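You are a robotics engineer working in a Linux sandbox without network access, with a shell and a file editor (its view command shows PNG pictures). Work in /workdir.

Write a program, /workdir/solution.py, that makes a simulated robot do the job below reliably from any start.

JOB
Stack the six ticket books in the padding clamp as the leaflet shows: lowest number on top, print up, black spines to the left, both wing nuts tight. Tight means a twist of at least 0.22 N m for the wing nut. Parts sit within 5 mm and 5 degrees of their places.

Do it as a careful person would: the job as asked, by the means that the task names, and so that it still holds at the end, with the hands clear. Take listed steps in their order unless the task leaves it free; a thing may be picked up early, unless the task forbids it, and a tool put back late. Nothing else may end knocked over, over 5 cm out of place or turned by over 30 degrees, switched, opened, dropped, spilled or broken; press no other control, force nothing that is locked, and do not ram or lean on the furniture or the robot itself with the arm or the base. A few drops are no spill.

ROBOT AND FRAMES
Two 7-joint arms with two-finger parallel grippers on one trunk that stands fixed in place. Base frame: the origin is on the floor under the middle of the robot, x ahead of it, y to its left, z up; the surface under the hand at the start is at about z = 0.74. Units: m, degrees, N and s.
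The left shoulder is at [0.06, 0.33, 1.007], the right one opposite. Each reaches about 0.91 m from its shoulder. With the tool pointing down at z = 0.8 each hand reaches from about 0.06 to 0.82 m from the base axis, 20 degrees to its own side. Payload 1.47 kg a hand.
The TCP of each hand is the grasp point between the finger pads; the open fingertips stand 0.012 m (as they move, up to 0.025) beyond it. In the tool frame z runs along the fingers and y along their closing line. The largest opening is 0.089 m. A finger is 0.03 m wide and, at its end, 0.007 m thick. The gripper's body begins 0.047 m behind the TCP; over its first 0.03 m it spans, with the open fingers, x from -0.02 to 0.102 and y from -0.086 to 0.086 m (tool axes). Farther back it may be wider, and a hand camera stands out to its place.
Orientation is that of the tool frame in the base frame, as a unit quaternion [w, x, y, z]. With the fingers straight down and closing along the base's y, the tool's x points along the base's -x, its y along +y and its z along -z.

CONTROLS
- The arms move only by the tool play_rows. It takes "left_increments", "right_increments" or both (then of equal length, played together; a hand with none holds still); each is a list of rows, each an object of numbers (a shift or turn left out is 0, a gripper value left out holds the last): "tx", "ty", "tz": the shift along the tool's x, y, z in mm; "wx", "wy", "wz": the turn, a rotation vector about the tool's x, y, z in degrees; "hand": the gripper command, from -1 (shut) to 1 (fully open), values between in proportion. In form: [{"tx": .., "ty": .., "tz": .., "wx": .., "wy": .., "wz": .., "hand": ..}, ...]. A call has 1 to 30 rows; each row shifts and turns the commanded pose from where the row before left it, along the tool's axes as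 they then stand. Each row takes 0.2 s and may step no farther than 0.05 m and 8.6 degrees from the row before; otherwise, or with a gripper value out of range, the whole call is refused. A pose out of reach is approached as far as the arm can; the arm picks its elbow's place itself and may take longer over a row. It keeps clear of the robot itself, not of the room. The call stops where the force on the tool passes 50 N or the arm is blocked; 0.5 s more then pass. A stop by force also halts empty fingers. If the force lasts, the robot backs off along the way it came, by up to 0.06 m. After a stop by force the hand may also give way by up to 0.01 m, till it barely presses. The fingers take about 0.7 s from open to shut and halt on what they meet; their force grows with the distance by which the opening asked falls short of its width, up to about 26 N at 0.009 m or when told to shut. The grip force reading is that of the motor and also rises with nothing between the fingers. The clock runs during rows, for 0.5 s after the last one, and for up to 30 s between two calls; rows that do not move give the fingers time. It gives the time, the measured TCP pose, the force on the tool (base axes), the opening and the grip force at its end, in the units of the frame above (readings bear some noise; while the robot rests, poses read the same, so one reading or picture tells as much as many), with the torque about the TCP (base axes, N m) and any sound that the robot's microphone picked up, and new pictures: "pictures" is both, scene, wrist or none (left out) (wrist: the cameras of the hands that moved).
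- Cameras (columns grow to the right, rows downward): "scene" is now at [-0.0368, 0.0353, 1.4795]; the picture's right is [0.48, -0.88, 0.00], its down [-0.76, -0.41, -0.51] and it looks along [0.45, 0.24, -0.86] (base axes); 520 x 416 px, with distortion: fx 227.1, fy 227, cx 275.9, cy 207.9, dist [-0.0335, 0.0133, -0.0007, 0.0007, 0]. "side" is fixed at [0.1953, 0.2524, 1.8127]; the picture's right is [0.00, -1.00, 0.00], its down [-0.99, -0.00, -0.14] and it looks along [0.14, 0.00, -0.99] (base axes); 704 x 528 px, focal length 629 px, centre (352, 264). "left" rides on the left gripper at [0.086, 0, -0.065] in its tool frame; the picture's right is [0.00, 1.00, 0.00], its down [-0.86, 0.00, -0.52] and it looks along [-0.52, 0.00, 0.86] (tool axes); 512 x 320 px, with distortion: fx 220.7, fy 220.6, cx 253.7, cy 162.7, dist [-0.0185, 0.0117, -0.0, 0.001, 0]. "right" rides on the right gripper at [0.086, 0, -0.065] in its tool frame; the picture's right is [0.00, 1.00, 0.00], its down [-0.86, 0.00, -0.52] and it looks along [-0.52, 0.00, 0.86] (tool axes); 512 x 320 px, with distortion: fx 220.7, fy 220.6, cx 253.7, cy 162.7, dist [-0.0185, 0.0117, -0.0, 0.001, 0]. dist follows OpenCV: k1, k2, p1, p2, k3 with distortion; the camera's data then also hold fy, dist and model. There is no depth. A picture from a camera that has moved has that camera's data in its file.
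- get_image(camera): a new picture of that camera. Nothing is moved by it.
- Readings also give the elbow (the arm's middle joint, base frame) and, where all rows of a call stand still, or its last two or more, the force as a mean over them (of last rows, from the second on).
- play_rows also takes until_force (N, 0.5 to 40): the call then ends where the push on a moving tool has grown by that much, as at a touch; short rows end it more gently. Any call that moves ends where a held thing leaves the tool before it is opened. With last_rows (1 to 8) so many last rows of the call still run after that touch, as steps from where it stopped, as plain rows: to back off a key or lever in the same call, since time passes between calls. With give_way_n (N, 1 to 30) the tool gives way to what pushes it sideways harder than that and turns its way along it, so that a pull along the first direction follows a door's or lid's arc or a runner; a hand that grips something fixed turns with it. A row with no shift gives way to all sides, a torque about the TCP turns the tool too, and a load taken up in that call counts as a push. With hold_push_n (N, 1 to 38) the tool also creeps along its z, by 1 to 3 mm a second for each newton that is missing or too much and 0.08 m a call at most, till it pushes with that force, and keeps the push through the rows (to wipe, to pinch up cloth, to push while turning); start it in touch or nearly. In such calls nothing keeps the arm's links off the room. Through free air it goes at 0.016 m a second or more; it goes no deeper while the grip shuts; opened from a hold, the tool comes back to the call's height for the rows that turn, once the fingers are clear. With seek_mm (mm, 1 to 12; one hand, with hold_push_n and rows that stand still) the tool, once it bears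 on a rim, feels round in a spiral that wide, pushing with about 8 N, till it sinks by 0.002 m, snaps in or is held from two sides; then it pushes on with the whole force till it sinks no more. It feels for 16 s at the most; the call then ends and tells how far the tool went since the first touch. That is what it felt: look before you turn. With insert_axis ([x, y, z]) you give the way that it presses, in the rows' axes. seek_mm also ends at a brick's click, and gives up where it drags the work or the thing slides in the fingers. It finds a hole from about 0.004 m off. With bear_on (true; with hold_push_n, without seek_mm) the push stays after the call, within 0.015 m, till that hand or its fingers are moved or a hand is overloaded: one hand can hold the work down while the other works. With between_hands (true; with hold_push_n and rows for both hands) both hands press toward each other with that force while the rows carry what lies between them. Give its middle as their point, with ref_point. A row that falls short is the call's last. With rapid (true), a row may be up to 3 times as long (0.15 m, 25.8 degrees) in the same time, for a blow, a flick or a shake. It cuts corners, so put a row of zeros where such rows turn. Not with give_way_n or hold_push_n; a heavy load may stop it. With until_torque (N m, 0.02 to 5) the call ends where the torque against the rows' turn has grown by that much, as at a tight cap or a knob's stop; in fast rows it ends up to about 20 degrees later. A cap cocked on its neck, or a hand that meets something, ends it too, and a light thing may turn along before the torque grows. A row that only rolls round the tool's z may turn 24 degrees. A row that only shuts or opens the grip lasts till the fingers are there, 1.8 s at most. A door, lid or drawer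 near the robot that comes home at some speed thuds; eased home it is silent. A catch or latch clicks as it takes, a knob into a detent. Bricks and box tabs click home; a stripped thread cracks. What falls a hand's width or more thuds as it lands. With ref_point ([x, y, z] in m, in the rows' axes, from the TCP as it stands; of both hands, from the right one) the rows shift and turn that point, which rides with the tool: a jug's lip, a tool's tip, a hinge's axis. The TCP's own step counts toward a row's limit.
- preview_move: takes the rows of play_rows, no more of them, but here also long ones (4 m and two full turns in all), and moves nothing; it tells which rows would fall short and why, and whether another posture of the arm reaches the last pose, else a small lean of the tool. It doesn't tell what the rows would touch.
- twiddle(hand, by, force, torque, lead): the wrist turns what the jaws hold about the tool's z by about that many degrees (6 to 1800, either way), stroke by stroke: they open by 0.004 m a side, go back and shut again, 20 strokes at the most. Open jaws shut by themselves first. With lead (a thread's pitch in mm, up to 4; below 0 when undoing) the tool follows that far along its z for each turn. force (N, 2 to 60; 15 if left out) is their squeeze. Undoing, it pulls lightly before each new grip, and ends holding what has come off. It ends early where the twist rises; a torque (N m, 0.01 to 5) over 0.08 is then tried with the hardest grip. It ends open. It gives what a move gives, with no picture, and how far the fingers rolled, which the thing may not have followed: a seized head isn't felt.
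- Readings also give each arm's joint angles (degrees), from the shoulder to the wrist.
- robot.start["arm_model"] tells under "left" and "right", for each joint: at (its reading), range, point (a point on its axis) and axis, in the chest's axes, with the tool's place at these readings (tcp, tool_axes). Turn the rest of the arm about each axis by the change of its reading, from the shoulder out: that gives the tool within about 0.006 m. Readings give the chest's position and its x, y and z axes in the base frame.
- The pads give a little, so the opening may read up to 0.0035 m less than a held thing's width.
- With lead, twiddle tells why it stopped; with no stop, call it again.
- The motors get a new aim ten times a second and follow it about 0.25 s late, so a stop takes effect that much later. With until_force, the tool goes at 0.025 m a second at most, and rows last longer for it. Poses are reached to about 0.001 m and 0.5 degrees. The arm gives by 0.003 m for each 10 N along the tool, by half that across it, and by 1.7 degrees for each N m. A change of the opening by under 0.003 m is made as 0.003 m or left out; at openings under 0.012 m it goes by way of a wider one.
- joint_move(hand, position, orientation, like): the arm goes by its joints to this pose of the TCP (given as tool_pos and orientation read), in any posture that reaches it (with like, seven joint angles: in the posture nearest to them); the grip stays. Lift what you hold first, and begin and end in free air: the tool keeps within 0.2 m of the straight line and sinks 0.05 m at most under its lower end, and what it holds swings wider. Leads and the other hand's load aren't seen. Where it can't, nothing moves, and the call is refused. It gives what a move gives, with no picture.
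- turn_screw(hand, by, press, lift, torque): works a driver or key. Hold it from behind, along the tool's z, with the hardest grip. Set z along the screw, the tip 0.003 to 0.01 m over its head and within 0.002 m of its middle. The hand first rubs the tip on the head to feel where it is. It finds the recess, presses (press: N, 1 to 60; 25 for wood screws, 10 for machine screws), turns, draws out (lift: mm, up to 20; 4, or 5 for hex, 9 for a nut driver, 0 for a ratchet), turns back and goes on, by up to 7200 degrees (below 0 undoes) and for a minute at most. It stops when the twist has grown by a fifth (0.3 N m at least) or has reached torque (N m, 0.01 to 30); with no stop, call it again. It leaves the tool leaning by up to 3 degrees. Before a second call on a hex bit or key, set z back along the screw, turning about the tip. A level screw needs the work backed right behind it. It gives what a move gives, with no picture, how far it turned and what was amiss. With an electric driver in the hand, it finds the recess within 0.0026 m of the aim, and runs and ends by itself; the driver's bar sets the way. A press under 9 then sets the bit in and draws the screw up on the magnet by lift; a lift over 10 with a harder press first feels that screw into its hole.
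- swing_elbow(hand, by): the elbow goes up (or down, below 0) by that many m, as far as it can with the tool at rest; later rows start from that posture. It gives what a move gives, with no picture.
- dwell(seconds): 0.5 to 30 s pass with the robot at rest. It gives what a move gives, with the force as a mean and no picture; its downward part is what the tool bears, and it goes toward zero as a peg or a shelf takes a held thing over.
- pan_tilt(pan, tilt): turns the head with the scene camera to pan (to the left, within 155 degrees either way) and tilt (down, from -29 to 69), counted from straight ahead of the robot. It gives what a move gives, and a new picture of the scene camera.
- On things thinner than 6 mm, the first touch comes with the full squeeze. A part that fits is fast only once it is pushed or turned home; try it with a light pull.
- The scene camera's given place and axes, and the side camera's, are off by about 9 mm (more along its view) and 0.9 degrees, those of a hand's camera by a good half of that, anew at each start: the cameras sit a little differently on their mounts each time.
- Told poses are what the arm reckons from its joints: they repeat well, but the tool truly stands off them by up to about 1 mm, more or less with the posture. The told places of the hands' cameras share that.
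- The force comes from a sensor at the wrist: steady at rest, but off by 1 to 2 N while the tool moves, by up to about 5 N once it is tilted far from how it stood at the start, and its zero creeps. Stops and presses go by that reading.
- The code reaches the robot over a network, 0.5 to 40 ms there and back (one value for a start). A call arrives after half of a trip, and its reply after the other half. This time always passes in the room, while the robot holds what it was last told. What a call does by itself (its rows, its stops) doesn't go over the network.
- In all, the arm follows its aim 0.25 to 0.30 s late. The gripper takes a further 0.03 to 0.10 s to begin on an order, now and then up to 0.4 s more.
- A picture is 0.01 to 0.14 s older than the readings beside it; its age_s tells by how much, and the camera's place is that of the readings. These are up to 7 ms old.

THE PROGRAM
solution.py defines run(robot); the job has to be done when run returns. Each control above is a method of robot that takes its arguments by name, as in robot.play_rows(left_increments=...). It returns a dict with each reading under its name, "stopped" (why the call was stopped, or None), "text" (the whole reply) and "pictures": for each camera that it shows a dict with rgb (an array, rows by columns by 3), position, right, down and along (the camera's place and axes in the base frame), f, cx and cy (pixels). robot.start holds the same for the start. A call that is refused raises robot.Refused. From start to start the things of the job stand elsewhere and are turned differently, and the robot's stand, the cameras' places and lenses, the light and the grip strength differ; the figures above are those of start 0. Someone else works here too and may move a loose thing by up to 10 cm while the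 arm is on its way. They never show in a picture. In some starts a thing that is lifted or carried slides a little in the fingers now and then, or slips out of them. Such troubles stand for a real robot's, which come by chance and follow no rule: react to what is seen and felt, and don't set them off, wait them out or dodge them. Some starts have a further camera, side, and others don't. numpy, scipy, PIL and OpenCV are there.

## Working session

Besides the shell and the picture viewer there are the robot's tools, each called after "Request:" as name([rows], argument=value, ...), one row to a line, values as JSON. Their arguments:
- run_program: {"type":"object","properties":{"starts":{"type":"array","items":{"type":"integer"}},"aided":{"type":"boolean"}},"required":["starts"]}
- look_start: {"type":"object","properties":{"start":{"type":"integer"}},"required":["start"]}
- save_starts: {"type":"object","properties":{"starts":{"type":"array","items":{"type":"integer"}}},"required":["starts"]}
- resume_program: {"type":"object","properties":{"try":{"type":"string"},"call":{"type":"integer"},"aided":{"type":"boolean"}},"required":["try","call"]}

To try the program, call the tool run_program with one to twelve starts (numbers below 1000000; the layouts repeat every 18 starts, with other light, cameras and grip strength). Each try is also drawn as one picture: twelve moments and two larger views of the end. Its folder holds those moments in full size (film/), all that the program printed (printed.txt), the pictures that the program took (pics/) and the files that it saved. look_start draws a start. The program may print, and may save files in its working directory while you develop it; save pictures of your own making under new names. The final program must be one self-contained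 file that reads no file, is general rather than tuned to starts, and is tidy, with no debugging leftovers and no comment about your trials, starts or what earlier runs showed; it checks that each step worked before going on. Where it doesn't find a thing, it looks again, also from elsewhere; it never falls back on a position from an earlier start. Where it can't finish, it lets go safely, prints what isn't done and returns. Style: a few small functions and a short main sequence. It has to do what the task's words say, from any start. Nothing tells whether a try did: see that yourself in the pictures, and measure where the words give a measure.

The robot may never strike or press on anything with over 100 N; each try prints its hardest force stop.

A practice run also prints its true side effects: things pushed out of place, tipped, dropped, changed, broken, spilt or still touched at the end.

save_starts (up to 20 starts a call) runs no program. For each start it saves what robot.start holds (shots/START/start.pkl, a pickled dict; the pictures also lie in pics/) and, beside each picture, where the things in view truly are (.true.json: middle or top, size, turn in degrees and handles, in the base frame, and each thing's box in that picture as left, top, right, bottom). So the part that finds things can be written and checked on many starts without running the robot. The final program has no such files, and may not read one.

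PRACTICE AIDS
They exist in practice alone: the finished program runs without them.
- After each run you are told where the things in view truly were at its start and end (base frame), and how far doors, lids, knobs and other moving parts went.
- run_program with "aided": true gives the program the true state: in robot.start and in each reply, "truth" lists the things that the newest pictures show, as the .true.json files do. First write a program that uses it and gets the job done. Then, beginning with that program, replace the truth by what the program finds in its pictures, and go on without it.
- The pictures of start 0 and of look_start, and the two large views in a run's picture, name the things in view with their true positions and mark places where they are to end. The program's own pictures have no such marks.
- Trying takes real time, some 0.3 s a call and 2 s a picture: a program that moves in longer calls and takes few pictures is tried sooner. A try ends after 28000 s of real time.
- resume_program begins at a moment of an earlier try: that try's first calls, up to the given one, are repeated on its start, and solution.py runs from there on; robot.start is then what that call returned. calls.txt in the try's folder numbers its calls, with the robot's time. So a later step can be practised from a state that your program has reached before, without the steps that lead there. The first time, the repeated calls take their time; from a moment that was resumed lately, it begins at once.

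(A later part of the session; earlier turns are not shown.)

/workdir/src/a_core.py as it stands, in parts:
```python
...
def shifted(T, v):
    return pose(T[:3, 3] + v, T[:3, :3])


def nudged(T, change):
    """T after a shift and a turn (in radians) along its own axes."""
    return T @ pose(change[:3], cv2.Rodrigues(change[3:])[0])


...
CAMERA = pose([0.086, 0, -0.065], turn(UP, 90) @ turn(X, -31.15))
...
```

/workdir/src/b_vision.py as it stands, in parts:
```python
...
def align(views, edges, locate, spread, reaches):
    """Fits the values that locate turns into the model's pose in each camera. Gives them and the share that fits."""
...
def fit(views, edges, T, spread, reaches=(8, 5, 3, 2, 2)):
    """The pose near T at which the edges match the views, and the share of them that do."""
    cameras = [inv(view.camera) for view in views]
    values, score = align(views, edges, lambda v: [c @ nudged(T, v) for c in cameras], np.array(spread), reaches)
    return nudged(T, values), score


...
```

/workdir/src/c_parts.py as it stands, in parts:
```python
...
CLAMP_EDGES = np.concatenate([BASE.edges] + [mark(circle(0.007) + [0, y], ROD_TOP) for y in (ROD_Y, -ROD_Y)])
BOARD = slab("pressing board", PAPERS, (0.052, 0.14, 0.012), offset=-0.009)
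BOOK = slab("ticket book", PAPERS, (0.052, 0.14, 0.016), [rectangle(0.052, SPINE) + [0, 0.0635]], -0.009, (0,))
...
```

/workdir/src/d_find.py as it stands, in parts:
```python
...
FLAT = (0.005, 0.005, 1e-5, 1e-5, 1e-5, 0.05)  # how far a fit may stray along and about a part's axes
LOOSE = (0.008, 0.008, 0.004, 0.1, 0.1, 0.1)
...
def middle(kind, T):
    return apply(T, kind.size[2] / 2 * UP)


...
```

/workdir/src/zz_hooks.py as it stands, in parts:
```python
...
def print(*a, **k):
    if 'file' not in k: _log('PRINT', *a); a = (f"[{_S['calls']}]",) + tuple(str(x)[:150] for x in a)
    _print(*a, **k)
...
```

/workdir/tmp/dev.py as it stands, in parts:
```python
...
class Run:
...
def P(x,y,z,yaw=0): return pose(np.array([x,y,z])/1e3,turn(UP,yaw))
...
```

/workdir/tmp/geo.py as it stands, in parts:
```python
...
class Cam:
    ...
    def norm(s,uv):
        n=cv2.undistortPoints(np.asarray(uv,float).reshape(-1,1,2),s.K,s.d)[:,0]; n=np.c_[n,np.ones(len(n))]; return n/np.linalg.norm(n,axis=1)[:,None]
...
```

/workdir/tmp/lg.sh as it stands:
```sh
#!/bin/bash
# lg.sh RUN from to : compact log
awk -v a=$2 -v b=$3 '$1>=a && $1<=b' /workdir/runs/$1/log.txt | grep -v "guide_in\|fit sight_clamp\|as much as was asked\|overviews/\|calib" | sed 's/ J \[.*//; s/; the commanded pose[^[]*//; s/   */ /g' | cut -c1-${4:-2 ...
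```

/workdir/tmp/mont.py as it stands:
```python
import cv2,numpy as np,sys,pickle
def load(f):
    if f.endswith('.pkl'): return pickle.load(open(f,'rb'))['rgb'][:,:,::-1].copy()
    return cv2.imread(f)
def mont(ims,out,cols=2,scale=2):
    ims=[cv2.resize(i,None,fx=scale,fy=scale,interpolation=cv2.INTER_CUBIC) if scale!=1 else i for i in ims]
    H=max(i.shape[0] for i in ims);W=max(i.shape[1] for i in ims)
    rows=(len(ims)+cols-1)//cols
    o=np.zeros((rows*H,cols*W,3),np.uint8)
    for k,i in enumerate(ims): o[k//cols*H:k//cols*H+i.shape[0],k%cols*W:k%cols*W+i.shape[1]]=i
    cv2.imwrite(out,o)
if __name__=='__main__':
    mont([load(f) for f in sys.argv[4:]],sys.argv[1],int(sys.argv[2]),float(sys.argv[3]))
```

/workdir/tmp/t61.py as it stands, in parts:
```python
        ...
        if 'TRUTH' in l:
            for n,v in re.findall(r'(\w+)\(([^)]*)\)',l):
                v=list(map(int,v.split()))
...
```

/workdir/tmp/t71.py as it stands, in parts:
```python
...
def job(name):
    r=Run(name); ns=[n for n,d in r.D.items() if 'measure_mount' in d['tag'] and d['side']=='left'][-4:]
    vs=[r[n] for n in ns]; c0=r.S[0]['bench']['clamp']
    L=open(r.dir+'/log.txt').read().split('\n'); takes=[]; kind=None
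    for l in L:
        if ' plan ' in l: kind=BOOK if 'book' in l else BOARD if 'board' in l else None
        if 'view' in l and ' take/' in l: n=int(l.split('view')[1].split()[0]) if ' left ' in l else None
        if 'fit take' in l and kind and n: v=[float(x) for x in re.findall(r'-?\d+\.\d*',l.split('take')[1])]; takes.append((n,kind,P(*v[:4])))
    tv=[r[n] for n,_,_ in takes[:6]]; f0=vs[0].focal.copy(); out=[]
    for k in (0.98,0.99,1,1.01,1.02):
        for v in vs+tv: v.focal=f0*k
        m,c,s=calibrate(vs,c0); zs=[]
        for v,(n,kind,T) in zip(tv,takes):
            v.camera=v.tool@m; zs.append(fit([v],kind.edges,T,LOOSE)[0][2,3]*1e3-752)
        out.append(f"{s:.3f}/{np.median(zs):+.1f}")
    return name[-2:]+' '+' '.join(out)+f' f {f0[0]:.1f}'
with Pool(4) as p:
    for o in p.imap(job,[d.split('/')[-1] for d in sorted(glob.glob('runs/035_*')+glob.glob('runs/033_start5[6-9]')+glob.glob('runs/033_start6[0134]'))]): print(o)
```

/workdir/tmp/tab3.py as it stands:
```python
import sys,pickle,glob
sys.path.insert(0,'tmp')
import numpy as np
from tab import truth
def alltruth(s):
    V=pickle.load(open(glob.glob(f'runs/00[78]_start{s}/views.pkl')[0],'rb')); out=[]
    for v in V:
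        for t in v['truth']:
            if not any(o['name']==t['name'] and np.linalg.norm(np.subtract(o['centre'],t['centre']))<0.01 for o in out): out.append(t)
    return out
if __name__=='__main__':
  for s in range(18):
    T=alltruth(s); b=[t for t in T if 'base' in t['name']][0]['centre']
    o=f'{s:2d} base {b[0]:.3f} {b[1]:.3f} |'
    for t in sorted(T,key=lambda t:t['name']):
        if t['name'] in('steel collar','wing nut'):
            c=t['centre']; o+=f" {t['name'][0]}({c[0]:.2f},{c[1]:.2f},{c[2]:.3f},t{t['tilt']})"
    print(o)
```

```bash
cd /workdir && cat > tmp/t72.py <<'EOF'
from dev import *
from dev import _p
import re
from multiprocessing import Pool
def calib(views, start, sp):
    def locate(values):
        mount, clamp = nudged(CAMERA, values[:6]), nudged(start, values[6:12])
        S=np.diag([1+values[12],1+values[13],1,1])
        return [inv(view.tool @ mount) @ shifted(clamp, error) @ S for view, error in zip(views, values[14:].reshape(-1, 3))]
    spread = np.r_[0.004, 0.004, 0.007, [0.01] * 3, np.multiply(FLAT, 2), sp, [0.0003] * 3 * len(views)]
    values, score = align(views, CLAMP_EDGES, locate, spread, (14, 10, 7, 5, 3, 2, 2))
    return nudged(CAMERA, values[:6]), nudged(start, values[6:12]), score, values[12:14]
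SP=[(1e-6,1e-6),(.002,.001),(.002,.002),(.003,.003),(.005,.003),(.01,.01)]
def job(name):
    r=Run(name); ns=[n for n,d in r.D.items() if 'measure_mount' in d['tag'] and d['side']=='left'][-4:]
    vs=[r[n] for n in ns]; c0=r.S[0]['bench']['clamp']
    L=open(r.dir+'/log.txt').read().split('\n'); takes=[]; kind=None; truth=[]
    for l in L:
        if 'TRUTH' in l: truth+=[list(map(int,v.split()))[:3] for n,v in re.findall(r'(\w+)\(([^)]*)\)',l)]
        if ' plan ' in l: kind=BOOK if 'book' in l else BOARD if 'board' in l else None
        if 'view' in l and ' take/' in l: n=int(l.split('view')[1].split()[0]) if ' left ' in l else None
        if 'fit take' in l and kind and n:
            v=[float(x) for x in re.findall(r'-?\d+\.\d*',l.split('take')[1])]; t=[t for t in truth if norm(np.subtract(t,v[:3]))<12]
            if t: takes.append((n,kind,P(*v[:4]),np.array(t[-1])))
    tv=[r[n] for n,*_ in takes[:6]]; out=[]
    for sp in SP:
        m,c,s,k=calib(vs,c0,sp); zs=[]
        for v,(n,kind,T,t) in zip(tv,takes):
            v.camera=v.tool@m; F=fit([v],kind.edges,T,LOOSE)[0]; e=middle(kind,F)*1e3-t; zs.append([e@v.tool[:3,0],e@v.tool[:3,1],e[2]])
        out.append(np.median(zs,0))
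    return out
with Pool(2) as p: R=np.array(p.map(job,[d.split('/')[-1] for d in sorted(glob.glob('runs/035_*')+glob.glob('runs/033_start5[6-9]')+glob.glob('runs/033_start6[0134]'))]))
for k,sp in enumerate(SP): print(sp,'mean',R[:,k].mean(0),'sd',R[:,k].std(0),'min',R[:,k].min(0),'max',R[:,k].max(0))
EOF
OMP_NUM_THREADS=1 python tmp/t72.py
```

```text
(1e-06, 1e-06) mean [0.41 0.16 1.06] sd [0.36 0.57 0.67] min [-0.26 -0.73 -0.12] max [1.07 1.5  3.02]
(0.002, 0.001) mean [0.31 0.21 0.81] sd [0.38 0.55 0.58] min [-0.38 -0.73 -0.32] max [1.06 1.52 2.44]
(0.002, 0.002) mean [0.27 0.2  0.74] sd [0.38 0.55 0.68] min [-0.47 -0.74 -0.57] max [1.03 1.53 2.4 ]
(0.003, 0.003) mean [0.1  0.22 0.41] sd [0.39 0.55 0.66] min [-0.68 -0.74 -0.95] max [0.79 1.52 1.88]
(0.005, 0.003) mean [-0.06  0.24  0.15] sd [0.37 0.56 0.61] min [-0.81 -0.73 -1.14] max [0.61 1.55 1.42]
(0.01, 0.01) mean [-0.49  0.26 -0.6 ] sd [0.37 0.58 0.64] min [-1.28 -0.73 -1.86] max [0.29 1.68 0.85]
```

```bash
cd /workdir; sh tmp/lg.sh 035_start74 742 800 170 | grep -v TRUTH
```

```text
 742 1313.4 view 126 sight_nut/tighten left yaw -0 lean 0 [ 358.9 32.9 1020.7]
 742 1313.4 fit tighten (366.0 31.8 918.3 y58.1 t0.5) 0.58
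 746 1319.6 STOP left stopped in row 3 (left hand): the torque grew by the amount asked[0.365, 0.0329, 0.9589] F [0.6, 1.4, 6.1] w 0.0115
 746 1319.6 roll 218 False [-0.03, -0.03, -0.02] [0.6, 1.4, 6.1] 0.0115
 747 1321.2 roll 2 True [0.14, -0.08, 0.04] [-1.0, 1.2, 10.8] 0.0123
 748 1322.1 roll 2 True [0.18, -0.08, 0.06] [-0.6, 1.7, 13.4] 0.0123
 749 1323.1 roll 2 True [0.2, -0.07, 0.07] [-2.4, 1.7, 15.9] 0.0129
 750 1324.1 roll 2 True [0.2, -0.12, 0.06] [-1.9, 2.6, 16.4] 0.0129
 751 1325.6 roll 2 True [0.25, -0.12, 0.07] [-2.4, 2.2, 18.7] 0.0123
 752 1326.6 roll 2 True [0.3, -0.1, 0.11] [-3.6, 3.0, 22.3] 0.0129
 753 1327.6 roll 2 True [0.3, -0.12, 0.16] [-3.9, 2.9, 23.6] 0.0123
 754 1328.5 roll 2 True [0.31, -0.09, 0.17] [-4.2, 2.2, 25.0] 0.0123
 755 1329.5 roll 2 True [0.38, -0.06, 0.21] [-6.0, 1.9, 27.5] 0.0123
 756 1330.5 roll 2 True [0.4, -0.08, 0.23] [-6.6, 1.8, 30.9] 0.0123
 757 1331.5 roll 2 True [0.41, -0.05, 0.26] [-8.3, 0.7, 32.5] 0.0123
 758 1332.5 roll 2 True [0.46, -0.02, 0.27] [-10.9, 1.3, 36.5] 0.0123
 759 1333.4 roll 2 True [0.44, -0.02, 0.32] [-11.1, 0.4, 37.8] 0.0123
 760 1334.4 roll 2 True [0.44, 0.01, 0.35] [-13.1, -0.7, 41.2] 0.0123
 761 1335.4 roll 2 True [0.47, 0.04, 0.37] [-14.9, -0.3, 43.7] 0.0129
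 762 1337.4 wind 6 True yaw 17
 764 1339.6 view 127 sight_nut/tighten left yaw -0 lean 1 [ 365.4 253.6 1000.6]
 764 1339.6 fit tighten (370.9 247.4 911.4 y61.5 t0.3) 0.52
 769 1346.8 STOP left stopped in row 3 (left hand): the torque grew by the amount asked[0.3694, 0.2449, 0.9493] F [-4.1, -7.4, 1.3] w 0.015
 769 1346.8 roll 192 False [-0.17, 0.0, 0.22] [-4.1, -7.4, 1.3] 0.015
 770 1347.8 roll 2 True [-0.23, 0.06, 0.43] [-7.3, -7.7, 2.2] 0.0147
 771 1349.4 wind 1 True yaw 41
 773 1351.6 view 128 sight_nut/tighten left yaw -0 lean 0 [ 359.1 33.4 1020.9]
 773 1351.6 fit tighten (366.3 30.5 917.7 y13.5 t0.1) 0.48
 777 1357.6 STOP left stopped in row 7 (left hand): the torque grew by the amount asked[0.3654, 0.0321, 0.9545] F [-2.3, 4.0, 2.4] w 0.0119
 777 1357.6 roll 174 False [0.03, -0.02, -0.05] [-2.3, 4.0, 2.4] 0.0119
 778 1358.6 roll 2 True [0.1, -0.01, -0.05] [-3.3, 6.5, 2.0] 0.0119
 779 1359.6 roll 2 True [0.08, 0.03, 0.03] [-4.6, 6.1, 2.4] 0.0123
 780 1360.6 roll 2 True [0.07, 0.01, 0.04] [-4.3, 5.6, 0.3] 0.0123
 781 1361.5 roll 2 True [0.04, 0.02, 0.06] [-5.0, 5.2, 0.6] 0.0123
 782 1362.5 roll 2 True [0.04, 0.05, 0.03] [-4.3, 4.8, -1.0] 0.0123
 783 1363.5 roll 2 True [0.01, 0.06, 0.03] [-5.7, 4.5, -0.9] 0.0129
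 784 1364.5 roll 2 True [0.06, 0.11, 0.02] [-6.4, 5.7, 1.0] 0.0129
 785 1365.4 roll 2 True [0.07, 0.11, 0.03] [-7.6, 5.3, 1.0] 0.0133
 786 1366.4 roll 2 True [0.05, 0.15, 0.04] [-8.0, 5.4, 1.1] 0.0133
 787 1367.4 roll 2 True [-0.01, 0.13, 0.04] [-7.7, 3.1, 0.3] 0.0133
 788 1368.4 roll 2 True [-0.01, 0.14, 0.04] [-7.6, 2.9, 0.1] 0.0133
 789 1369.3 roll 2 True [-0.08, 0.11, 0.05] [-7.5, 0.8, -0.3] 0.0129
 790 1370.3 roll 2 True [-0.06, 0.14, 0.05] [-7.8, 1.9, 1.3] 0.0129
 791 1371.3 roll 2 True [-0.02, 0.12, 0.04] [-8.1, 1.5, 2.0] 0.0129
 792 1372.3 roll 2 True [-0.06, 0.12, 0.05] [-7.6, 0.3, 0.9] 0.0129
 793 1373.2 roll 2 True [-0.02, 0.13, 0.06] [-7.8, 0.9, 1.6] 0.0129
 794 1374.2 roll 2 True [0.03, 0.11, 0.09] [-8.0, 1.2, 1.8] 0.0129
 795 1375.2 roll 2 True [0.03, 0.14, 0.11] [-8.5, 2.5, 3.6] 0.0133
 796 1376.2 roll 2 True [0.05, 0.13, 0.1] [-8.6, 2.3, 3.9] 0.0133
 797 1377.1 roll 2 True [0.04, 0.17, 0.1] [-8.2, 2.4, 3.5] 0.0133
 798 1379.0 wind 5 False yaw -118
```

```bash
cd /workdir && sh tmp/lg.sh 035_start62 455 520 190; echo; sh tmp/lg.sh 035_start69 45 110 190
```

```text
 455 844.8 view 101 views_around/spot_small left yaw 60 lean 0 [ 473.2 -110. 926.3]
 459 852.2 view 102 views_around/spot_small left yaw -120 lean 0 [ 462.3 -129.7 863. ]
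 462 857.4 view 103 views_around/spot_small left yaw -30 lean 0 [ 445. -125.2 836.8]
 462 857.4 attitude wing nut (461.8 -128.5 748.5 y166.7 t1.0) 0.70
 462 857.4 items wing(460.0 -133.0 752.0 y0.0 t0.0)
 464 857.4 plan wing nut left cost 0.53 at (461.7 -128.6 748.5 y166.7 t0.0) tool (451.0 -126.1 776.5 y-13.3 t180.0) w0.018 -> (0.0 108.0 168.0 y-60.0 t0.0)
 468 873.8 view 104 bring/install left yaw 119 lean 0 [ 346.3 274.8 1020.7]
 472 880.4 view 105 take/bring/install left yaw -13 lean 0 [ 451. -125.4 837.2]
 472 880.4 fit take (461.8 -128.5 748.4 y166.7 t1.1) 0.72
 472 880.4 fit fit_level (461.9 -128.9 758.9 y-0.4 t0.0) 0.79
 474 885.3 feel left -0.1 [ 450.8 -126.6 776.4] F [0.0, 0.2, -0.4]
 475 886.5 grip 0.0181 F [-0.2, 0.3, -0.2]
 476 889.0 STOP left stopped in row 10 (left hand): the held thing left the tool[0.4268, 0.0192, 0.9851] F [0.0, 0.4, -0.5] w 0.0
 479 893.9 TRUTH wing(440 4 763 -118 0)
 480 893.9 view 106 check/bring left yaw 28 lean 0 [ 367.2 348.2 1047.3]
 480 893.9 fit check (364.6 347.7 920.0 y-62.7 t0.0) 0.26
 480 893.9 fit check (369.0 348.6 920.0 y80.9 t0.0) 0.33
 482 896.3 view 107 check/bring left yaw 0 lean 0 [ 367.2 348.7 1047.1]
 482 896.3 fit check (368.2 346.5 920.0 y-60.3 t0.0) 0.29
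 482 896.3 fit check (369.0 345.2 920.0 y57.2 t0.0) 0.37
 482 896.3 PRINT Trouble with the wing nut: it doesn't sit in its place.
 485 900.6 swing left [-0.202, 0.31, 1.1469] -> [-0.187, 0.387, 1.1631] tool moved [ 0.1 -0.6 -0.1] None
 490 906.5 view 109 views_around/spot_small left yaw 60 lean 0 [451.3 22.6 926.3]
 494 913.9 view 110 views_around/spot_small left yaw -120 lean 0 [440.4 2.6 863.7]
 497 919.0 view 111 views_around/spot_small left yaw -30 lean 0 [423.6 7.8 835.9]
 497 919.0 attitude wing nut (438.7 3.3 749.4 y61.3 t1.1) 0.77
 497 919.0 items wing(439.0 -1.0 752.0 y0.0 t0.0)
 499 919.0 plan wing nut left cost 0.17 at (438.5 3.2 749.4 y61.3 t0.0) tool (443.8 12.8 776.5 y61.3 t180.0) w0.018 -> (0.0 108.0 168.0 y0.0 t0.0)
 502 932.1 view 112 bring/install left yaw -1 lean 0 [ 406.2 239.6 1020.6]
 505 936.7 view 113 take/bring/install left yaw 61 lean 0 [443.5 12.2 836.7]
 505 936.7 fit take (438.9 3.2 749.6 y61.0 t1.3) 0.71
 505 936.7 fit fit_level (439.1 2.7 760.1 y-0.3 t0.0) 0.79
 507 941.6 feel left 0.3 [444.4 12.1 777. ] F [0.2, 0.4, -0.3]
 508 942.5 grip 0.0181 F [0.1, 0.3, 0.0]
 510 946.9 TRUTH wing(368 347 968 -180 1)
 511 946.9 view 114 insert/put/bring left yaw -1 lean 0 [377.8 346. 984.3]
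 511 946.9 in hand [ 0. 0.3 -0. ] [-0. -0.1 -0.1] 0.64
 513 950.4 feel left 6.5 [378.6 346.4 951.9] F [-0.2, 0.3, -0.2]
 514 954.8 STOP left stopped in row 3 (left hand): it sank and bears again, or is held from two sides[0.3761, 0.3465, 0.9462] F [0.5, 0.5, -0.3] w 0.0181
 514 954.8 seek [0.3761, 0.3465, 0.9462] ["left joints allow a turn about the tool's z of: [230.0, -240.0]", 'the left tool went since the first touch: [-0.0024, 0.0004, -0.0056]', 'stopped 
 516 957.3 TRUTH pink(364 240 842 -90 0) yellow(364 241 858 -90 0) steel(366 348 910 117 0) wing(366 132 930 -55 0) wing(367 348 930 179 0) padding(366 240 839 -90 0)
 517 957.3 view 115 check/bring left yaw -1 lean 0 [ 367.1 345.8 1047. ]
 517 957.3 fit check (366.9 346.5 920.0 y-1.9 t0.0) 0.79
 517 957.3 fit check (366.9 346.5 920.0 y-1.8 t0.0) 0.79
 517 957.3 STEP tighten
 519 959.1 view 116 sight_nut/tighten left yaw -0 lean 0 [ 358.9 345.7 1022.2]
 519 959.1 fit tighten (367.0 346.5 920.0 y-1.5 t0.1) 0.81

 45 88.0 view 11 views_around/measure_mount right yaw -23 lean 9 [ 443.4 134.5 1013.7]
 54 98.5 view 12 views_around/measure_mount right yaw -27 lean 12 [ 480.8 132.6 1012.5]
 59 106.7 STEP corner guide 
 63 115.6 view 15 views_around/spot_guides left yaw -6 lean 27 [ 375.8 85.7 1112.3]
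 66 117.7 view 16 views_around/spot_guides left yaw -6 lean 27 [ 375.6 85.9 1112.4]
 66 117.7 fit spot_guides (578.5 -47.4 752.0 y-1.6 t0.0) 0.46
 66 117.7 standing (578.1 -14.2 757.1 y-111.1 t4.6) 0.50
 66 117.7 standing (577.2 -82.9 756.9 y-78.2 t3.4) 0.29
 66 117.7 items pressing(500.3 -51.1 752.0 y-0.1 t0.0) pressing(605.3 75.8 752.0 y55.6 t0.0) ticket(343.0 -50.1 752.0 y-0.3 t0.0) ticket(420.9 -50.6 752.0 y-0.1 t0.0) ticket(344.6 430.9 752.
 67 117.7 cannot reach left (564.8 3.4 879.0 y-21.0 t175.4)
 68 117.7 cannot reach left (564.8 3.4 879.0 y-111.1 t175.4)
 69 117.7 cannot reach left (564.8 3.4 879.0 y-111.1 t175.4)
 70 117.7 cannot reach left (564.8 3.4 879.0 y-21.0 t175.4)
 73 122.1 cannot reach right (435.9 126.6 884.2 y-0.3 t180.0)
 75 122.1 cannot reach right (435.9 126.6 884.2 y-90.3 t180.0)
 77 122.1 cannot reach right (436.5 253.1 884.2 y89.7 t180.0)
 79 122.1 cannot reach right (436.5 253.1 884.2 y-0.3 t180.0)
 79 122.1 PRINT Trouble with the corner guide: the hand can't get at it.
 82 128.2 swing right [0.0771, -0.6261, 0.982] -> [-0.127, -0.482, 1.182] tool moved [0. 0.4 0.2] None
 87 140.8 TRUTH padding(462 190 755 -90 0)
 88 140.8 view 18 views_around/spot_guides left yaw -30 lean 28 [ 527.7 -16.6 1025.1]
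 90 146.2 TRUTH padding(783 198 873 -79 0)
 91 146.2 view 19 views_around/spot_guides left yaw -120 lean 28 [ 608.1 4.2 1005.2]
 91 146.2 fit spot_guides (579.7 -44.6 752.0 y-0.2 t0.0) 0.86
 91 146.2 standing (579.9 -9.3 756.6 y-89.7 t0.2) 0.66
 91 146.2 standing (579.7 -80.6 756.5 y-89.3 t0.3) 0.73
 91 146.2 items pressing(500.1 -50.8 752.0 y-0.1 t0.0) pressing(519.8 189.7 752.0 y-0.1 t0.0) ticket(342.7 -50.1 752.0 y-0.3 t0.0) ticket(420.8 -50.3 752.0 y-0.3 t0.0) ticket(344.5 431.2 752
 93 146.2 plan corner guide left cost 0.08 at (579.9 -9.3 756.6 y-89.7 t0.2) tool (570.8 -0.3 879.8 y0.3 t179.8) w0.0215 -> (28.0 -72.5 9.0 y-90.0 t0.0)
 97 153.7 view 20 bring/install left yaw -0 lean 0 [ 457.3 190.2 1020.7]
 99 156.8 view 21 take/bring/install left yaw 0 lean 0 [571.1 -0.6 940.5]
 99 156.8 fit take (579.7 -9.3 757.6 y-89.7 t0.1) 0.65
 99 156.8 fit fit_level (579.8 -9.3 820.1 y-0.3 t0.0) 0.65
 101 161.8 feel left -0.2 [570.8 0.6 880.6] F [-0.3, -0.2, -0.2]
 102 163.0 grip 0.0216 F [-0.3, -0.2, -0.1]
 104 168.2 TRUTH corner(437 125 1003 -91 1)
 105 168.2 view 22 insert/put/bring left yaw -0 lean 0 [ 435.2 127.4 1064.1]
 105 168.2 in hand [ 0.7 -0.2 -0. ] [-0. 0.4 -0. ] 0.43
 107 172.2 feel left 14.6 [435.6 127. 896.6] F [0.1, 0.3, -0.2]
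 108 191.2 seek [0.4423, 0.1263, 0.8841] ["left joints allow a turn about the tool's z of: [200.0, -140.0]", 'the left tool went since the first touch: [0.0059, -0.0007, -0.0005]']
```

```bash
cd /workdir && awk '$1<=90' runs/035_start69/log.txt | cut -c1-230; sed -n 20,62p runs/035_start69/calls.txt | cut -c1-200
```

```text
   4   12.8    TRUTH corner(573 -2 819 -90 0) corner(573 -72 819 -90 0) orange(344 430 760 -90 0) blue(422 -50 760 -90 0) green(501 430 760 -90 0) pink(422 430 760 -90 0) yellow(344 -50 760 -90 0) white(580 430 760 -90 0) pressing
   5   12.8    view 1 overviews/survey left yaw 0 lean 28 [ 363.7  160.3 1135.7] J [  0 -50  24 135   9  65  19]
   7   17.3    view 2 overviews/survey left yaw -0 lean 28 [ 376.8  380.6 1076.1] J [ -5 -55  -5 151   0  56  -9]
  11   25.0    view 3 overviews/survey right yaw -0 lean 28 [ 376.5  -58.1 1074.7] J [ 26 -29  20 133 -12  55  50]
  15   35.0    view 4 overviews/survey left yaw 90 lean 28 [ 550.2   95.1 1075.1] J [ 13  34  40  60 -41 113 132]
  19   42.8    view 5 views_around/measure_mount left yaw -30 lean 0 [ 452.5  177.7 1009.2] J [-26 -15  43 121  11  70 -18]
  23   49.0    view 6 views_around/measure_mount left yaw 120 lean 0 [ 393.7  237.5 1009.1] J [-51 -45  50 132  33  82 104]
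  28   58.6    view 7 views_around/measure_mount left yaw -120 lean 25 [ 438.5  240.4 1128.2] J [ -14   -8   12  100   23  101 -121]
  33   68.7    view 8 views_around/measure_mount left yaw 60 lean 50 [350.   87.1 967.7] J [-35 -51  84 126   2  74  99]
  33   68.7       calib [-7.7 -1.4  4.3] (417.0 189.9 752.0 y-0.2 t0.0) 0.83
  33   68.7       calib [-7.7 -1.3  4.3] (417.0 189.9 752.0 y-0.2 t0.0) 0.83
  33   68.7       calib [-7.7 -1.4  4.3] (417.0 189.9 752.0 y-0.2 t0.0) 0.83
  33   68.7       calib [-6.7  4.6  2.3] (417.5 193.8 752.0 y-1.7 t0.0) 0.69
  33   68.7       calib [-7.6 -1.4  4.3] (417.0 189.9 752.0 y-0.2 t0.0) 0.83
  37   78.6    view 9 views_around/measure_mount right yaw 90 lean 50 [417.5  59.2 966.9] J [126 -35 -83 137  18  16 -72]
  41   85.0    view 10 views_around/measure_mount right yaw -36 lean 8 [ 436.2  135.3 1004.2] J [175 -52 -93  84 -51  83 115]
  45   88.0    view 11 views_around/measure_mount right yaw -23 lean 9 [ 443.4  134.5 1013.7] J [175 -51 -94  83 -49  82 100]
  54   98.5    view 12 views_around/measure_mount right yaw -27 lean 12 [ 480.8  132.6 1012.5] J [176 -56 -94  77 -50  83 100]
  54   98.5       calib [-10.1  -3.    9.2] (417.1 189.9 752.0 y-0.2 t0.0) 0.85
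  54   98.5       calib [-10.1  -3.    9.2] (417.1 189.9 752.0 y-0.2 t0.0) 0.85
  54   98.5       calib [-9.7 -2.4  9.3] (417.2 189.9 752.0 y-0.1 t0.0) 0.83
  54   98.5       calib [ 2.9  1.4 11.6] (423.5 201.0 752.0 y-1.4 t0.0) 0.59
  54   98.5       calib [-10.1  -3.    9.2] (417.1 189.9 752.0 y-0.2 t0.0) 0.85
  59  106.7    view 13 overviews/survey left yaw 0 lean 28 [ 305.1   37.9 1135.8] J [  1 -46  41 125  12  70  36]
  59  106.7 STEP corner guide 
  61  109.5    view 14 overviews/find left yaw 0 lean 28 [ 334.6  113.6 1136. ] J [  3 -50  30 133  10  68  27]
  61  109.5       fit sight_clamp (417.5 190.0 752.0 y-0.3 t0.0) 0.83
  63  115.6    view 15 views_around/spot_guides left yaw -6 lean 27 [ 375.8   85.7 1112.3] J [  2 -40  32 132  10  59  23]
  66  117.7    view 16 views_around/spot_guides left yaw -6 lean 27 [ 375.6   85.9 1112.4] J [  2 -40  32 132  10  59  23]
  66  117.7       fit spot_guides (578.5 -47.4 752.0 y-1.6 t0.0) 0.46
  66  117.7       standing (578.1 -14.2 757.1 y-111.1 t4.6) 0.50
  66  117.7       standing (577.2 -82.9 756.9 y-78.2 t3.4) 0.29
  66  117.7   items pressing(500.3 -51.1 752.0 y-0.1 t0.0) pressing(605.3 75.8 752.0 y55.6 t0.0) ticket(343.0 -50.1 752.0 y-0.3 t0.0) ticket(420.9 -50.6 752.0 y-0.1 t0.0) ticket(344.6 430.9 752.0 y-0.3 t0.0) ticket(422.7 430.4 752
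  67  117.7       cannot reach left (564.8 3.4 879.0 y-21.0 t175.4)
  68  117.7       cannot reach left (564.8 3.4 879.0 y-111.1 t175.4)
  69  117.7       cannot reach left (564.8 3.4 879.0 y-111.1 t175.4)
  70  117.7       cannot reach left (564.8 3.4 879.0 y-21.0 t175.4)
  73  122.1       cannot reach right (435.9 126.6 884.2 y-0.3 t180.0)
  75  122.1       cannot reach right (435.9 126.6 884.2 y-90.3 t180.0)
  77  122.1       cannot reach right (436.5 253.1 884.2 y89.7 t180.0)
  79  122.1       cannot reach right (436.5 253.1 884.2 y-0.3 t180.0)
  79  122.1 PRINT Trouble with the corner guide: the hand can't get at it.
  82  128.2      swing right [0.0771, -0.6261, 0.982] -> [-0.127, -0.482, 1.182] tool moved [0.  0.4 0.2] None J [ 31 -61 -42 133 -36  99   1] dt 1.7
  86  133.8    view 17 overviews/find left yaw 0 lean 28 [ 335.   111.  1136.5] J [ -1 -51  32 132  14  69  24]
  86  133.8       fit sight_clamp (417.4 190.3 752.0 y-0.3 t0.0) 0.85
  87  140.8    TRUTH padding(462 190 755 -90 0)
  88  140.8    view 18 views_around/spot_guides left yaw -30 lean 28 [ 527.7  -16.6 1025.1] J [-10   2  48 116 -10  35  14]
  90  146.2    TRUTH padding(783 198 873 -79 0)
20 45.6 s play_rows
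21 48.2 s play_rows
22 49.0 s play_rows
23 49.0 s get_image
24 51.8 s play_rows
25 54.4 s play_rows
26 57.0 s play_rows
27 58.6 s play_rows
28 58.6 s get_image
29 61.4 s play_rows
30 64.1 s play_rows
31 67.0 s play_rows
32 68.7 s play_rows
33 68.8 s get_image
34 73.4 s play_rows
35 76.0 s play_rows
36 78.6 s play_rows
37 78.7 s get_image
38 81.4 s play_rows
39 84.0 s play_rows
40 85.0 s play_rows
41 85.0 s get_image
42 86.2 s play_rows
43 87.0 s play_rows
44 88.0 s play_rows
45 88.1 s get_image
46 90.9 s play_rows
47 91.7 s play_rows
48 92.5 s play_rows
49 93.3 s play_rows
50 94.1 s play_rows
51 96.9 s play_rows
52 97.7 s play_rows
53 98.5 s play_rows
54 98.5 s get_image
55 101.9 s play_rows
56 102.7 s play_rows
57 105.3 s play_rows
58 106.7 s play_rows
59 106.8 s get_image
60 109.5 s play_rows
61 109.6 s get_image
62 115.6 s play_rows
```

View /workdir/runs/035_start69/film.png

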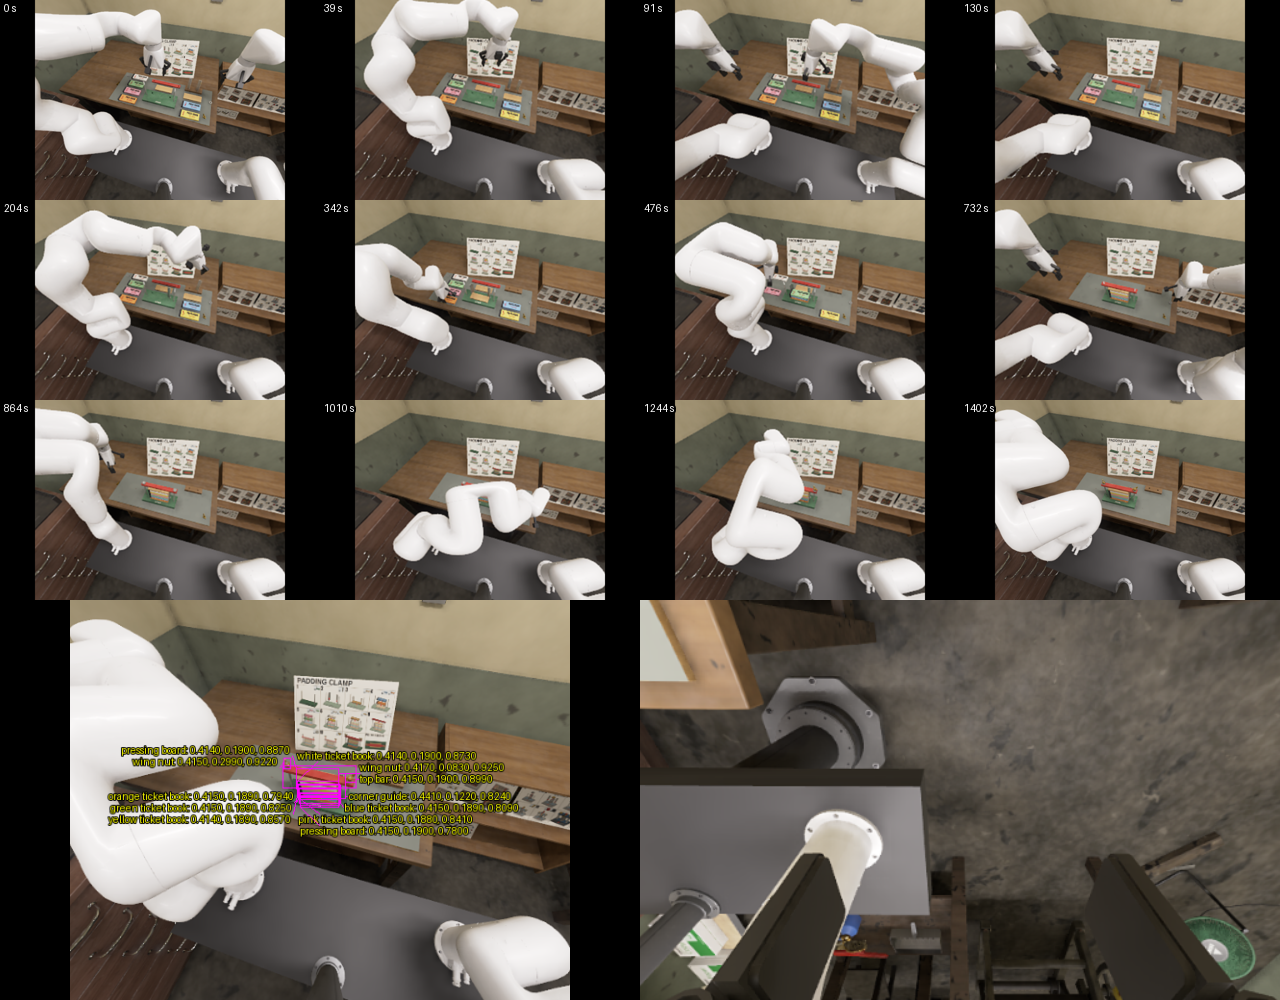

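```bash
cd /workdir && cat > tmp/t73.py <<'EOF'
import re,glob,pickle,numpy as np
s=pickle.load(open(sorted(glob.glob('shots/*/start.pkl'))[0],'rb'))
print({k:v for k,v in s['arm_model']['right'].items() if k in('range','at')})
for f in sorted(glob.glob('shots/*/start.pkl'))[:18]:
    s=pickle.load(open(f,'rb')); print(np.round(s['left_joint angles']).astype(int),np.round(s['right_joint angles']).astype(int))
A={'left':[],'right':[]}
for d in sorted(glob.glob('runs/03[0-5]_*')):
    try: L=open(d+'/log.txt').read().split('\n')
    except OSError: continue
    bad=[]
    for l in L:
        if ' view ' in l and ' J [' in l:
            J=list(map(int,l.split('J [')[1].strip(']').split())); side='left' if ' left ' in l else 'right'; A[side].append(J)
            if abs(J[0])>115 or abs(J[2])>150 or abs(J[4])>150: bad.append((l.split()[3],side[0],J[0],J[2],J[4]))
    if bad: print(d[5:],len(bad),bad[:5])
for k,v in A.items(): print(k,len(v)); print(np.percentile(v,[0,1,10,50,90,99,100],axis=0).astype(int))
EOF
python tmp/t73.py
```

```text
{'at': [14.88, 16.31, 22.52, 83.07, -6.36, 81.83, -142.46], 'range': [[-175.0, 175.0], [-116.0, 118.0], [-175.0, 175.0], [-3.0, 181.0], [-175.0, 175.0], [-95.0, 178.0], [-175.0, 175.0]]}
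[  48  -26  -37  128  -16   74 -161] [  15   16   22   83   -6   82 -142]
[  39  -15  -14  114   -4   80 -153] [  79  -35  -46  123  -24   83 -138]
[  83  -40  -48  124  -29   86 -135] [  48  -17  -10  117   -3   80 -141]
[  37  -23  -16  126   -6   77 -156] [  83  -17  -50  116  -14   75 -142]
[-66 -16  45 122  12  70 154] [  34   11    8   92   -2   77 -138]
[  65  -42  -37  128  -24   87 -144] [  11    6   23  100   -2   74 -146]
[  84  -38  -48  122  -27   86 -136] [  44  -13   -5  114   -1   79 -141]
[  61  -23  -22  116   -8   86 -139] [  80  -34  -48  125  -25   80 -138]
[  83  -40  -47  122  -28   88 -135] [  48  -16  -10  118   -3   78 -141]
[  36  -10    4  112    1   78 -140] [-67 -24  52 120  19  76 158]
[  61  -23  -22  120   -9   81 -138] [  57  -26  -20  118   -9   87 -140]
[  61  -26  -23  120  -10   84 -138] [  82  -30  -49  121  -22   80 -138]
[  27   -5    2  116    0   69 -150] [  78  -37  -43  118  -24   91 -139]
[  83  -39  -48  124  -28   85 -136] [  30   -6    0  114    0   72 -151]
[ 110  -46  -80  100  -45   90 -146] [  83  -21  -51  121  -17   73 -141]
[-64 -15   5 118   1  78 120] [  10   20   28   83   -9   80 -142]
[  34  -29  -16  122   -8   86 -159] [  51  -19  -13  113   -4   86 -141]
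[  38  -18  -14  115   -4   82 -155] [  60  -25  -22  121   -9   83 -139]
030_start18 1 [('8', 'r', -120, 141, 61)]
030_start19 3 [('12', 'r', -129, 147, 12), ('16', 'r', -122, 143, 17), ('64', 'r', -96, 157, -41)]
030_start20 8 [('47', 'l', -165, 168, -17), ('49', 'l', -117, 150, -10), ('51', 'l', -166, 169, -16), ('54', 'l', -131, 113, 7), ('55', 'l', -136, 118, 15)]
030_start26 10 [('8', 'r', -120, 140, 61), ('118', 'l', -119, 110, -35), ('121', 'l', -116, 103, -49), ('254', 'l', -122, 112, -34), ('257', 'l', -116, 102, -47)]
030_start27 14 [('9', 'r', 136, -62, -35), ('28', 'l', -110, 164, -36), ('31', 'l', -122, 117, 49), ('32', 'l', -140, 150, 43), ('35', 'l', -131, 150, 30)]
030_start28 15 [('34', 'l', -134, 147, 25), ('35', 'l', -111, 158, -39), ('41', 'l', -124, 165, -32), ('43', 'l', -130, 142, 30), ('44', 'l', -116, 126, 25)]
030_start29 1 [('106', 'r', 11, 2, -166)]
030_start30 13 [('7', 'r', -116, 147, 70), ('9', 'r', -102, 153, 18), ('92', 'l', 174, -172, 9), ('93', 'l', 133, -111, 46), ('100', 'r', -135, 151, 29)]
031_start18 1 [('8', 'r', -120, 141, 61)]
031_start19 4 [('13', 'r', -130, 148, 11), ('18', 'r', -123, 144, 18), ('27', 'r', -131, 150, 14), ('28', 'r', -133, 148, 98)]
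031_start20 2 [('35', 'l', -112, 176, -29), ('37', 'l', -132, 147, 46)]
031_start26 1 [('8', 'r', -119, 138, 62)]
031_start27 1 [('9', 'r', 137, -63, -34)]
031_start28 7 [('21', 'l', -123, 164, -32), ('23', 'l', -136, 147, 46), ('26', 'l', -134, 147, 36), ('28', 'l', -117, 129, 104), ('32', 'l', -123, 164, -32)]
031_start30 5 [('7', 'r', -117, 148, 69), ('9', 'r', -101, 152, 19), ('52', 'l', -121, 110, -26), ('56', 'l', -126, 139, 16), ('58', 'r', -111, 152, 20)]
032_start36 33 [('8', 'r', -118, 138, 62), ('72', 'l', 125, -101, -53), ('80', 'l', 124, -152, -14), ('81', 'l', 138, -121, 38), ('82', 'l', 139, -126, 36)]
032_start37 4 [('8', 'r', -122, 148, 43), ('14', 'r', -123, 140, 15), ('115', 'l', -119, 142, -20), ('117', 'l', -122, 144, -18)]
032_start38 10 [('100', 'l', -101, 170, -34), ('101', 'l', -156, 129, -24), ('102', 'l', -154, 123, -30), ('103', 'l', -145, 110, -35), ('104', 'l', -114, 153, -9)]
032_start39 1 [('9', 'r', 131, -55, -40)]
032_start44 1 [('8', 'r', -120, 140, 61)]
032_start45 2 [('9', 'r', 142, -71, -23), ('101', 'r', 117, -99, 64)]
032_start46 38 [('15', 'l', -175, 118, 41), ('18', 'l', -122, 124, 60), ('25', 'l', -123, 125, 60), ('27', 'l', -126, 128, 44), ('47', 'l', -116, 159, -38)]
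032_start47 5 [('85', 'l', -124, 161, -34), ('90', 'l', -127, 162, -33), ('121', 'l', -132, 166, -29), ('131', 'l', -132, 137, -16), ('133', 'l', -126, 132, -19)]
032_start48 6 [('7', 'r', -116, 147, 70), ('9', 'r', -101, 152, 19), ('25', 'r', -109, 158, 19), ('26', 'r', -121, 147, 19), ('72', 'l', 122, -108, -41)]
032_start49 38 [('7', 'r', -124, 149, 70), ('19', 'l', -124, 130, 37), ('22', 'l', -123, 133, -23), ('23', 'l', -122, 126, -26), ('24', 'l', -135, 166, -29)]
032_start52 68 [('8', 'r', -120, 141, 61), ('61', 'l', -129, 175, -25), ('62', 'l', -136, 154, -16), ('64', 'l', -130, 153, -16), ('65', 'l', -124, 147, -20)]
032_start53 29 [('17', 'l', -99, 163, -36), ('19', 'l', -126, 150, 44), ('24', 'l', -100, 163, -36), ('27', 'l', -99, 163, -37), ('32', 'l', -86, 156, -43)]
033_start54 36 [('8', 'r', -120, 141, 61), ('73', 'l', 126, -103, -51), ('85', 'l', 124, -126, 38), ('87', 'l', 131, -119, 44), ('88', 'l', 133, -125, 40)]
033_start55 1 [('15', 'r', -124, 141, 14)]
033_start57 27 [('13', 'l', -140, 144, 50), ('18', 'l', -107, 163, -38), ('20', 'l', -140, 144, 50), ('22', 'l', -120, 144, 25), ('25', 'l', -118, 168, -32)]
033_start58 11 [('90', 'l', -90, 151, -42), ('95', 'l', -102, 159, -37), ('97', 'l', -105, 151, 18), ('103', 'l', -93, 153, -41), ('105', 'l', -132, 109, 10)]
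033_start60 1 [('68', 'l', 118, -99, -38)]
033_start61 1 [('10', 'r', -120, 140, 61)]
033_start63 1 [('9', 'r', 135, -61, -35)]
033_start64 1 [('119', 'r', 123, -119, 18)]
033_start65 70 [('85', 'l', -100, 152, -49), ('98', 'l', -132, 91, -23), ('99', 'l', -124, 97, -67), ('100', 'l', -128, 88, -55), ('125', 'l', -141, 170, -23)]
035_start55 1 [('15', 'r', -124, 140, 15)]
035_start62 3 [('74', 'l', 145, -135, 30), ('75', 'l', 143, -140, 27), ('76', 'l', 170, -163, 17)]
035_start65 11 [('78', 'l', 134, -123, 17), ('79', 'l', 132, -122, 16), ('80', 'l', 133, -128, 17), ('81', 'l', 175, -164, 10), ('90', 'l', 150, -152, 29)]
035_start66 5 [('7', 'r', -117, 148, 69), ('9', 'r', -101, 152, 19), ('26', 'r', -109, 153, 22), ('73', 'l', 123, -111, -37), ('80', 'r', -110, 155, 21)]
035_start67 26 [('7', 'r', -126, 153, 68), ('9', 'r', -103, 151, 34), ('13', 'l', -124, 130, 37), ('18', 'l', -123, 163, -36), ('20', 'l', -136, 149, 27)]
035_start68 8 [('1', 'l', 154, -139, 24), ('2', 'l', 126, -110, 26), ('3', 'l', 151, -132, 12), ('4', 'l', 115, -162, 57), ('5', 'l', 131, -127, 22)]
035_start69 29 [('9', 'r', 126, -83, 18), ('10', 'r', 175, -93, -51), ('11', 'r', 175, -94, -49), ('12', 'r', 176, -94, -50), ('99', 'l', -119, 134, -25)]
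035_start70 39 [('73', 'l', 137, -119, -31), ('74', 'l', 144, -134, 31), ('75', 'l', 138, -138, 30), ('76', 'l', 175, -164, 14), ('77', 'l', 130, -93, 56)]
035_start71 12 [('33', 'r', -83, 154, -5), ('85', 'r', -129, 135, 0), ('104', 'r', -134, 140, -20), ('106', 'r', -137, 140, -16), ('116', 'l', -99, 163, -36)]
035_start72 53 [('1', 'l', -105, 174, -32), ('2', 'l', -172, 165, -16), ('3', 'l', -124, 147, -14), ('4', 'l', -139, 156, -16), ('5', 'l', -137, 141, 10)]
035_start73 9 [('15', 'r', -125, 142, 14), ('104', 'l', -109, 167, -34), ('105', 'l', -124, 112, -55), ('106', 'l', -141, 111, -41), ('107', 'l', -145, 115, -24)]
035_start74 21 [('105', 'l', -97, 168, -36), ('106', 'l', -154, 128, -25), ('107', 'l', -153, 123, -29), ('108', 'l', -145, 110, -35), ('109', 'l', -119, 152, -9)]
left 5682
[[-175  -92 -172   29  -92    9 -148]
 [-150  -71 -142   62  -56   35 -130]
 [ -99  -51  -47   97  -29   44  -90]
 [   4  -10   13  127   -1   68   10]
 [  60   41  127  143   25   82  104]
 [ 143   66  167  158   53   98  136]
 [ 175   99  176  176  104  128  164]]
right 701
[[-137  -64 -138   21 -166  -94 -152]
 [-129  -55 -121   25  -61  -71 -140]
 [-103  -36  -30   62  -33   39 -117]
 [   7   11   32   97    1   70    5]
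 [  71   43  144  132   49   90  102]
 [ 145   57  153  150   84  101  137]
 [ 176   78  158  156   98  107  176]]
```

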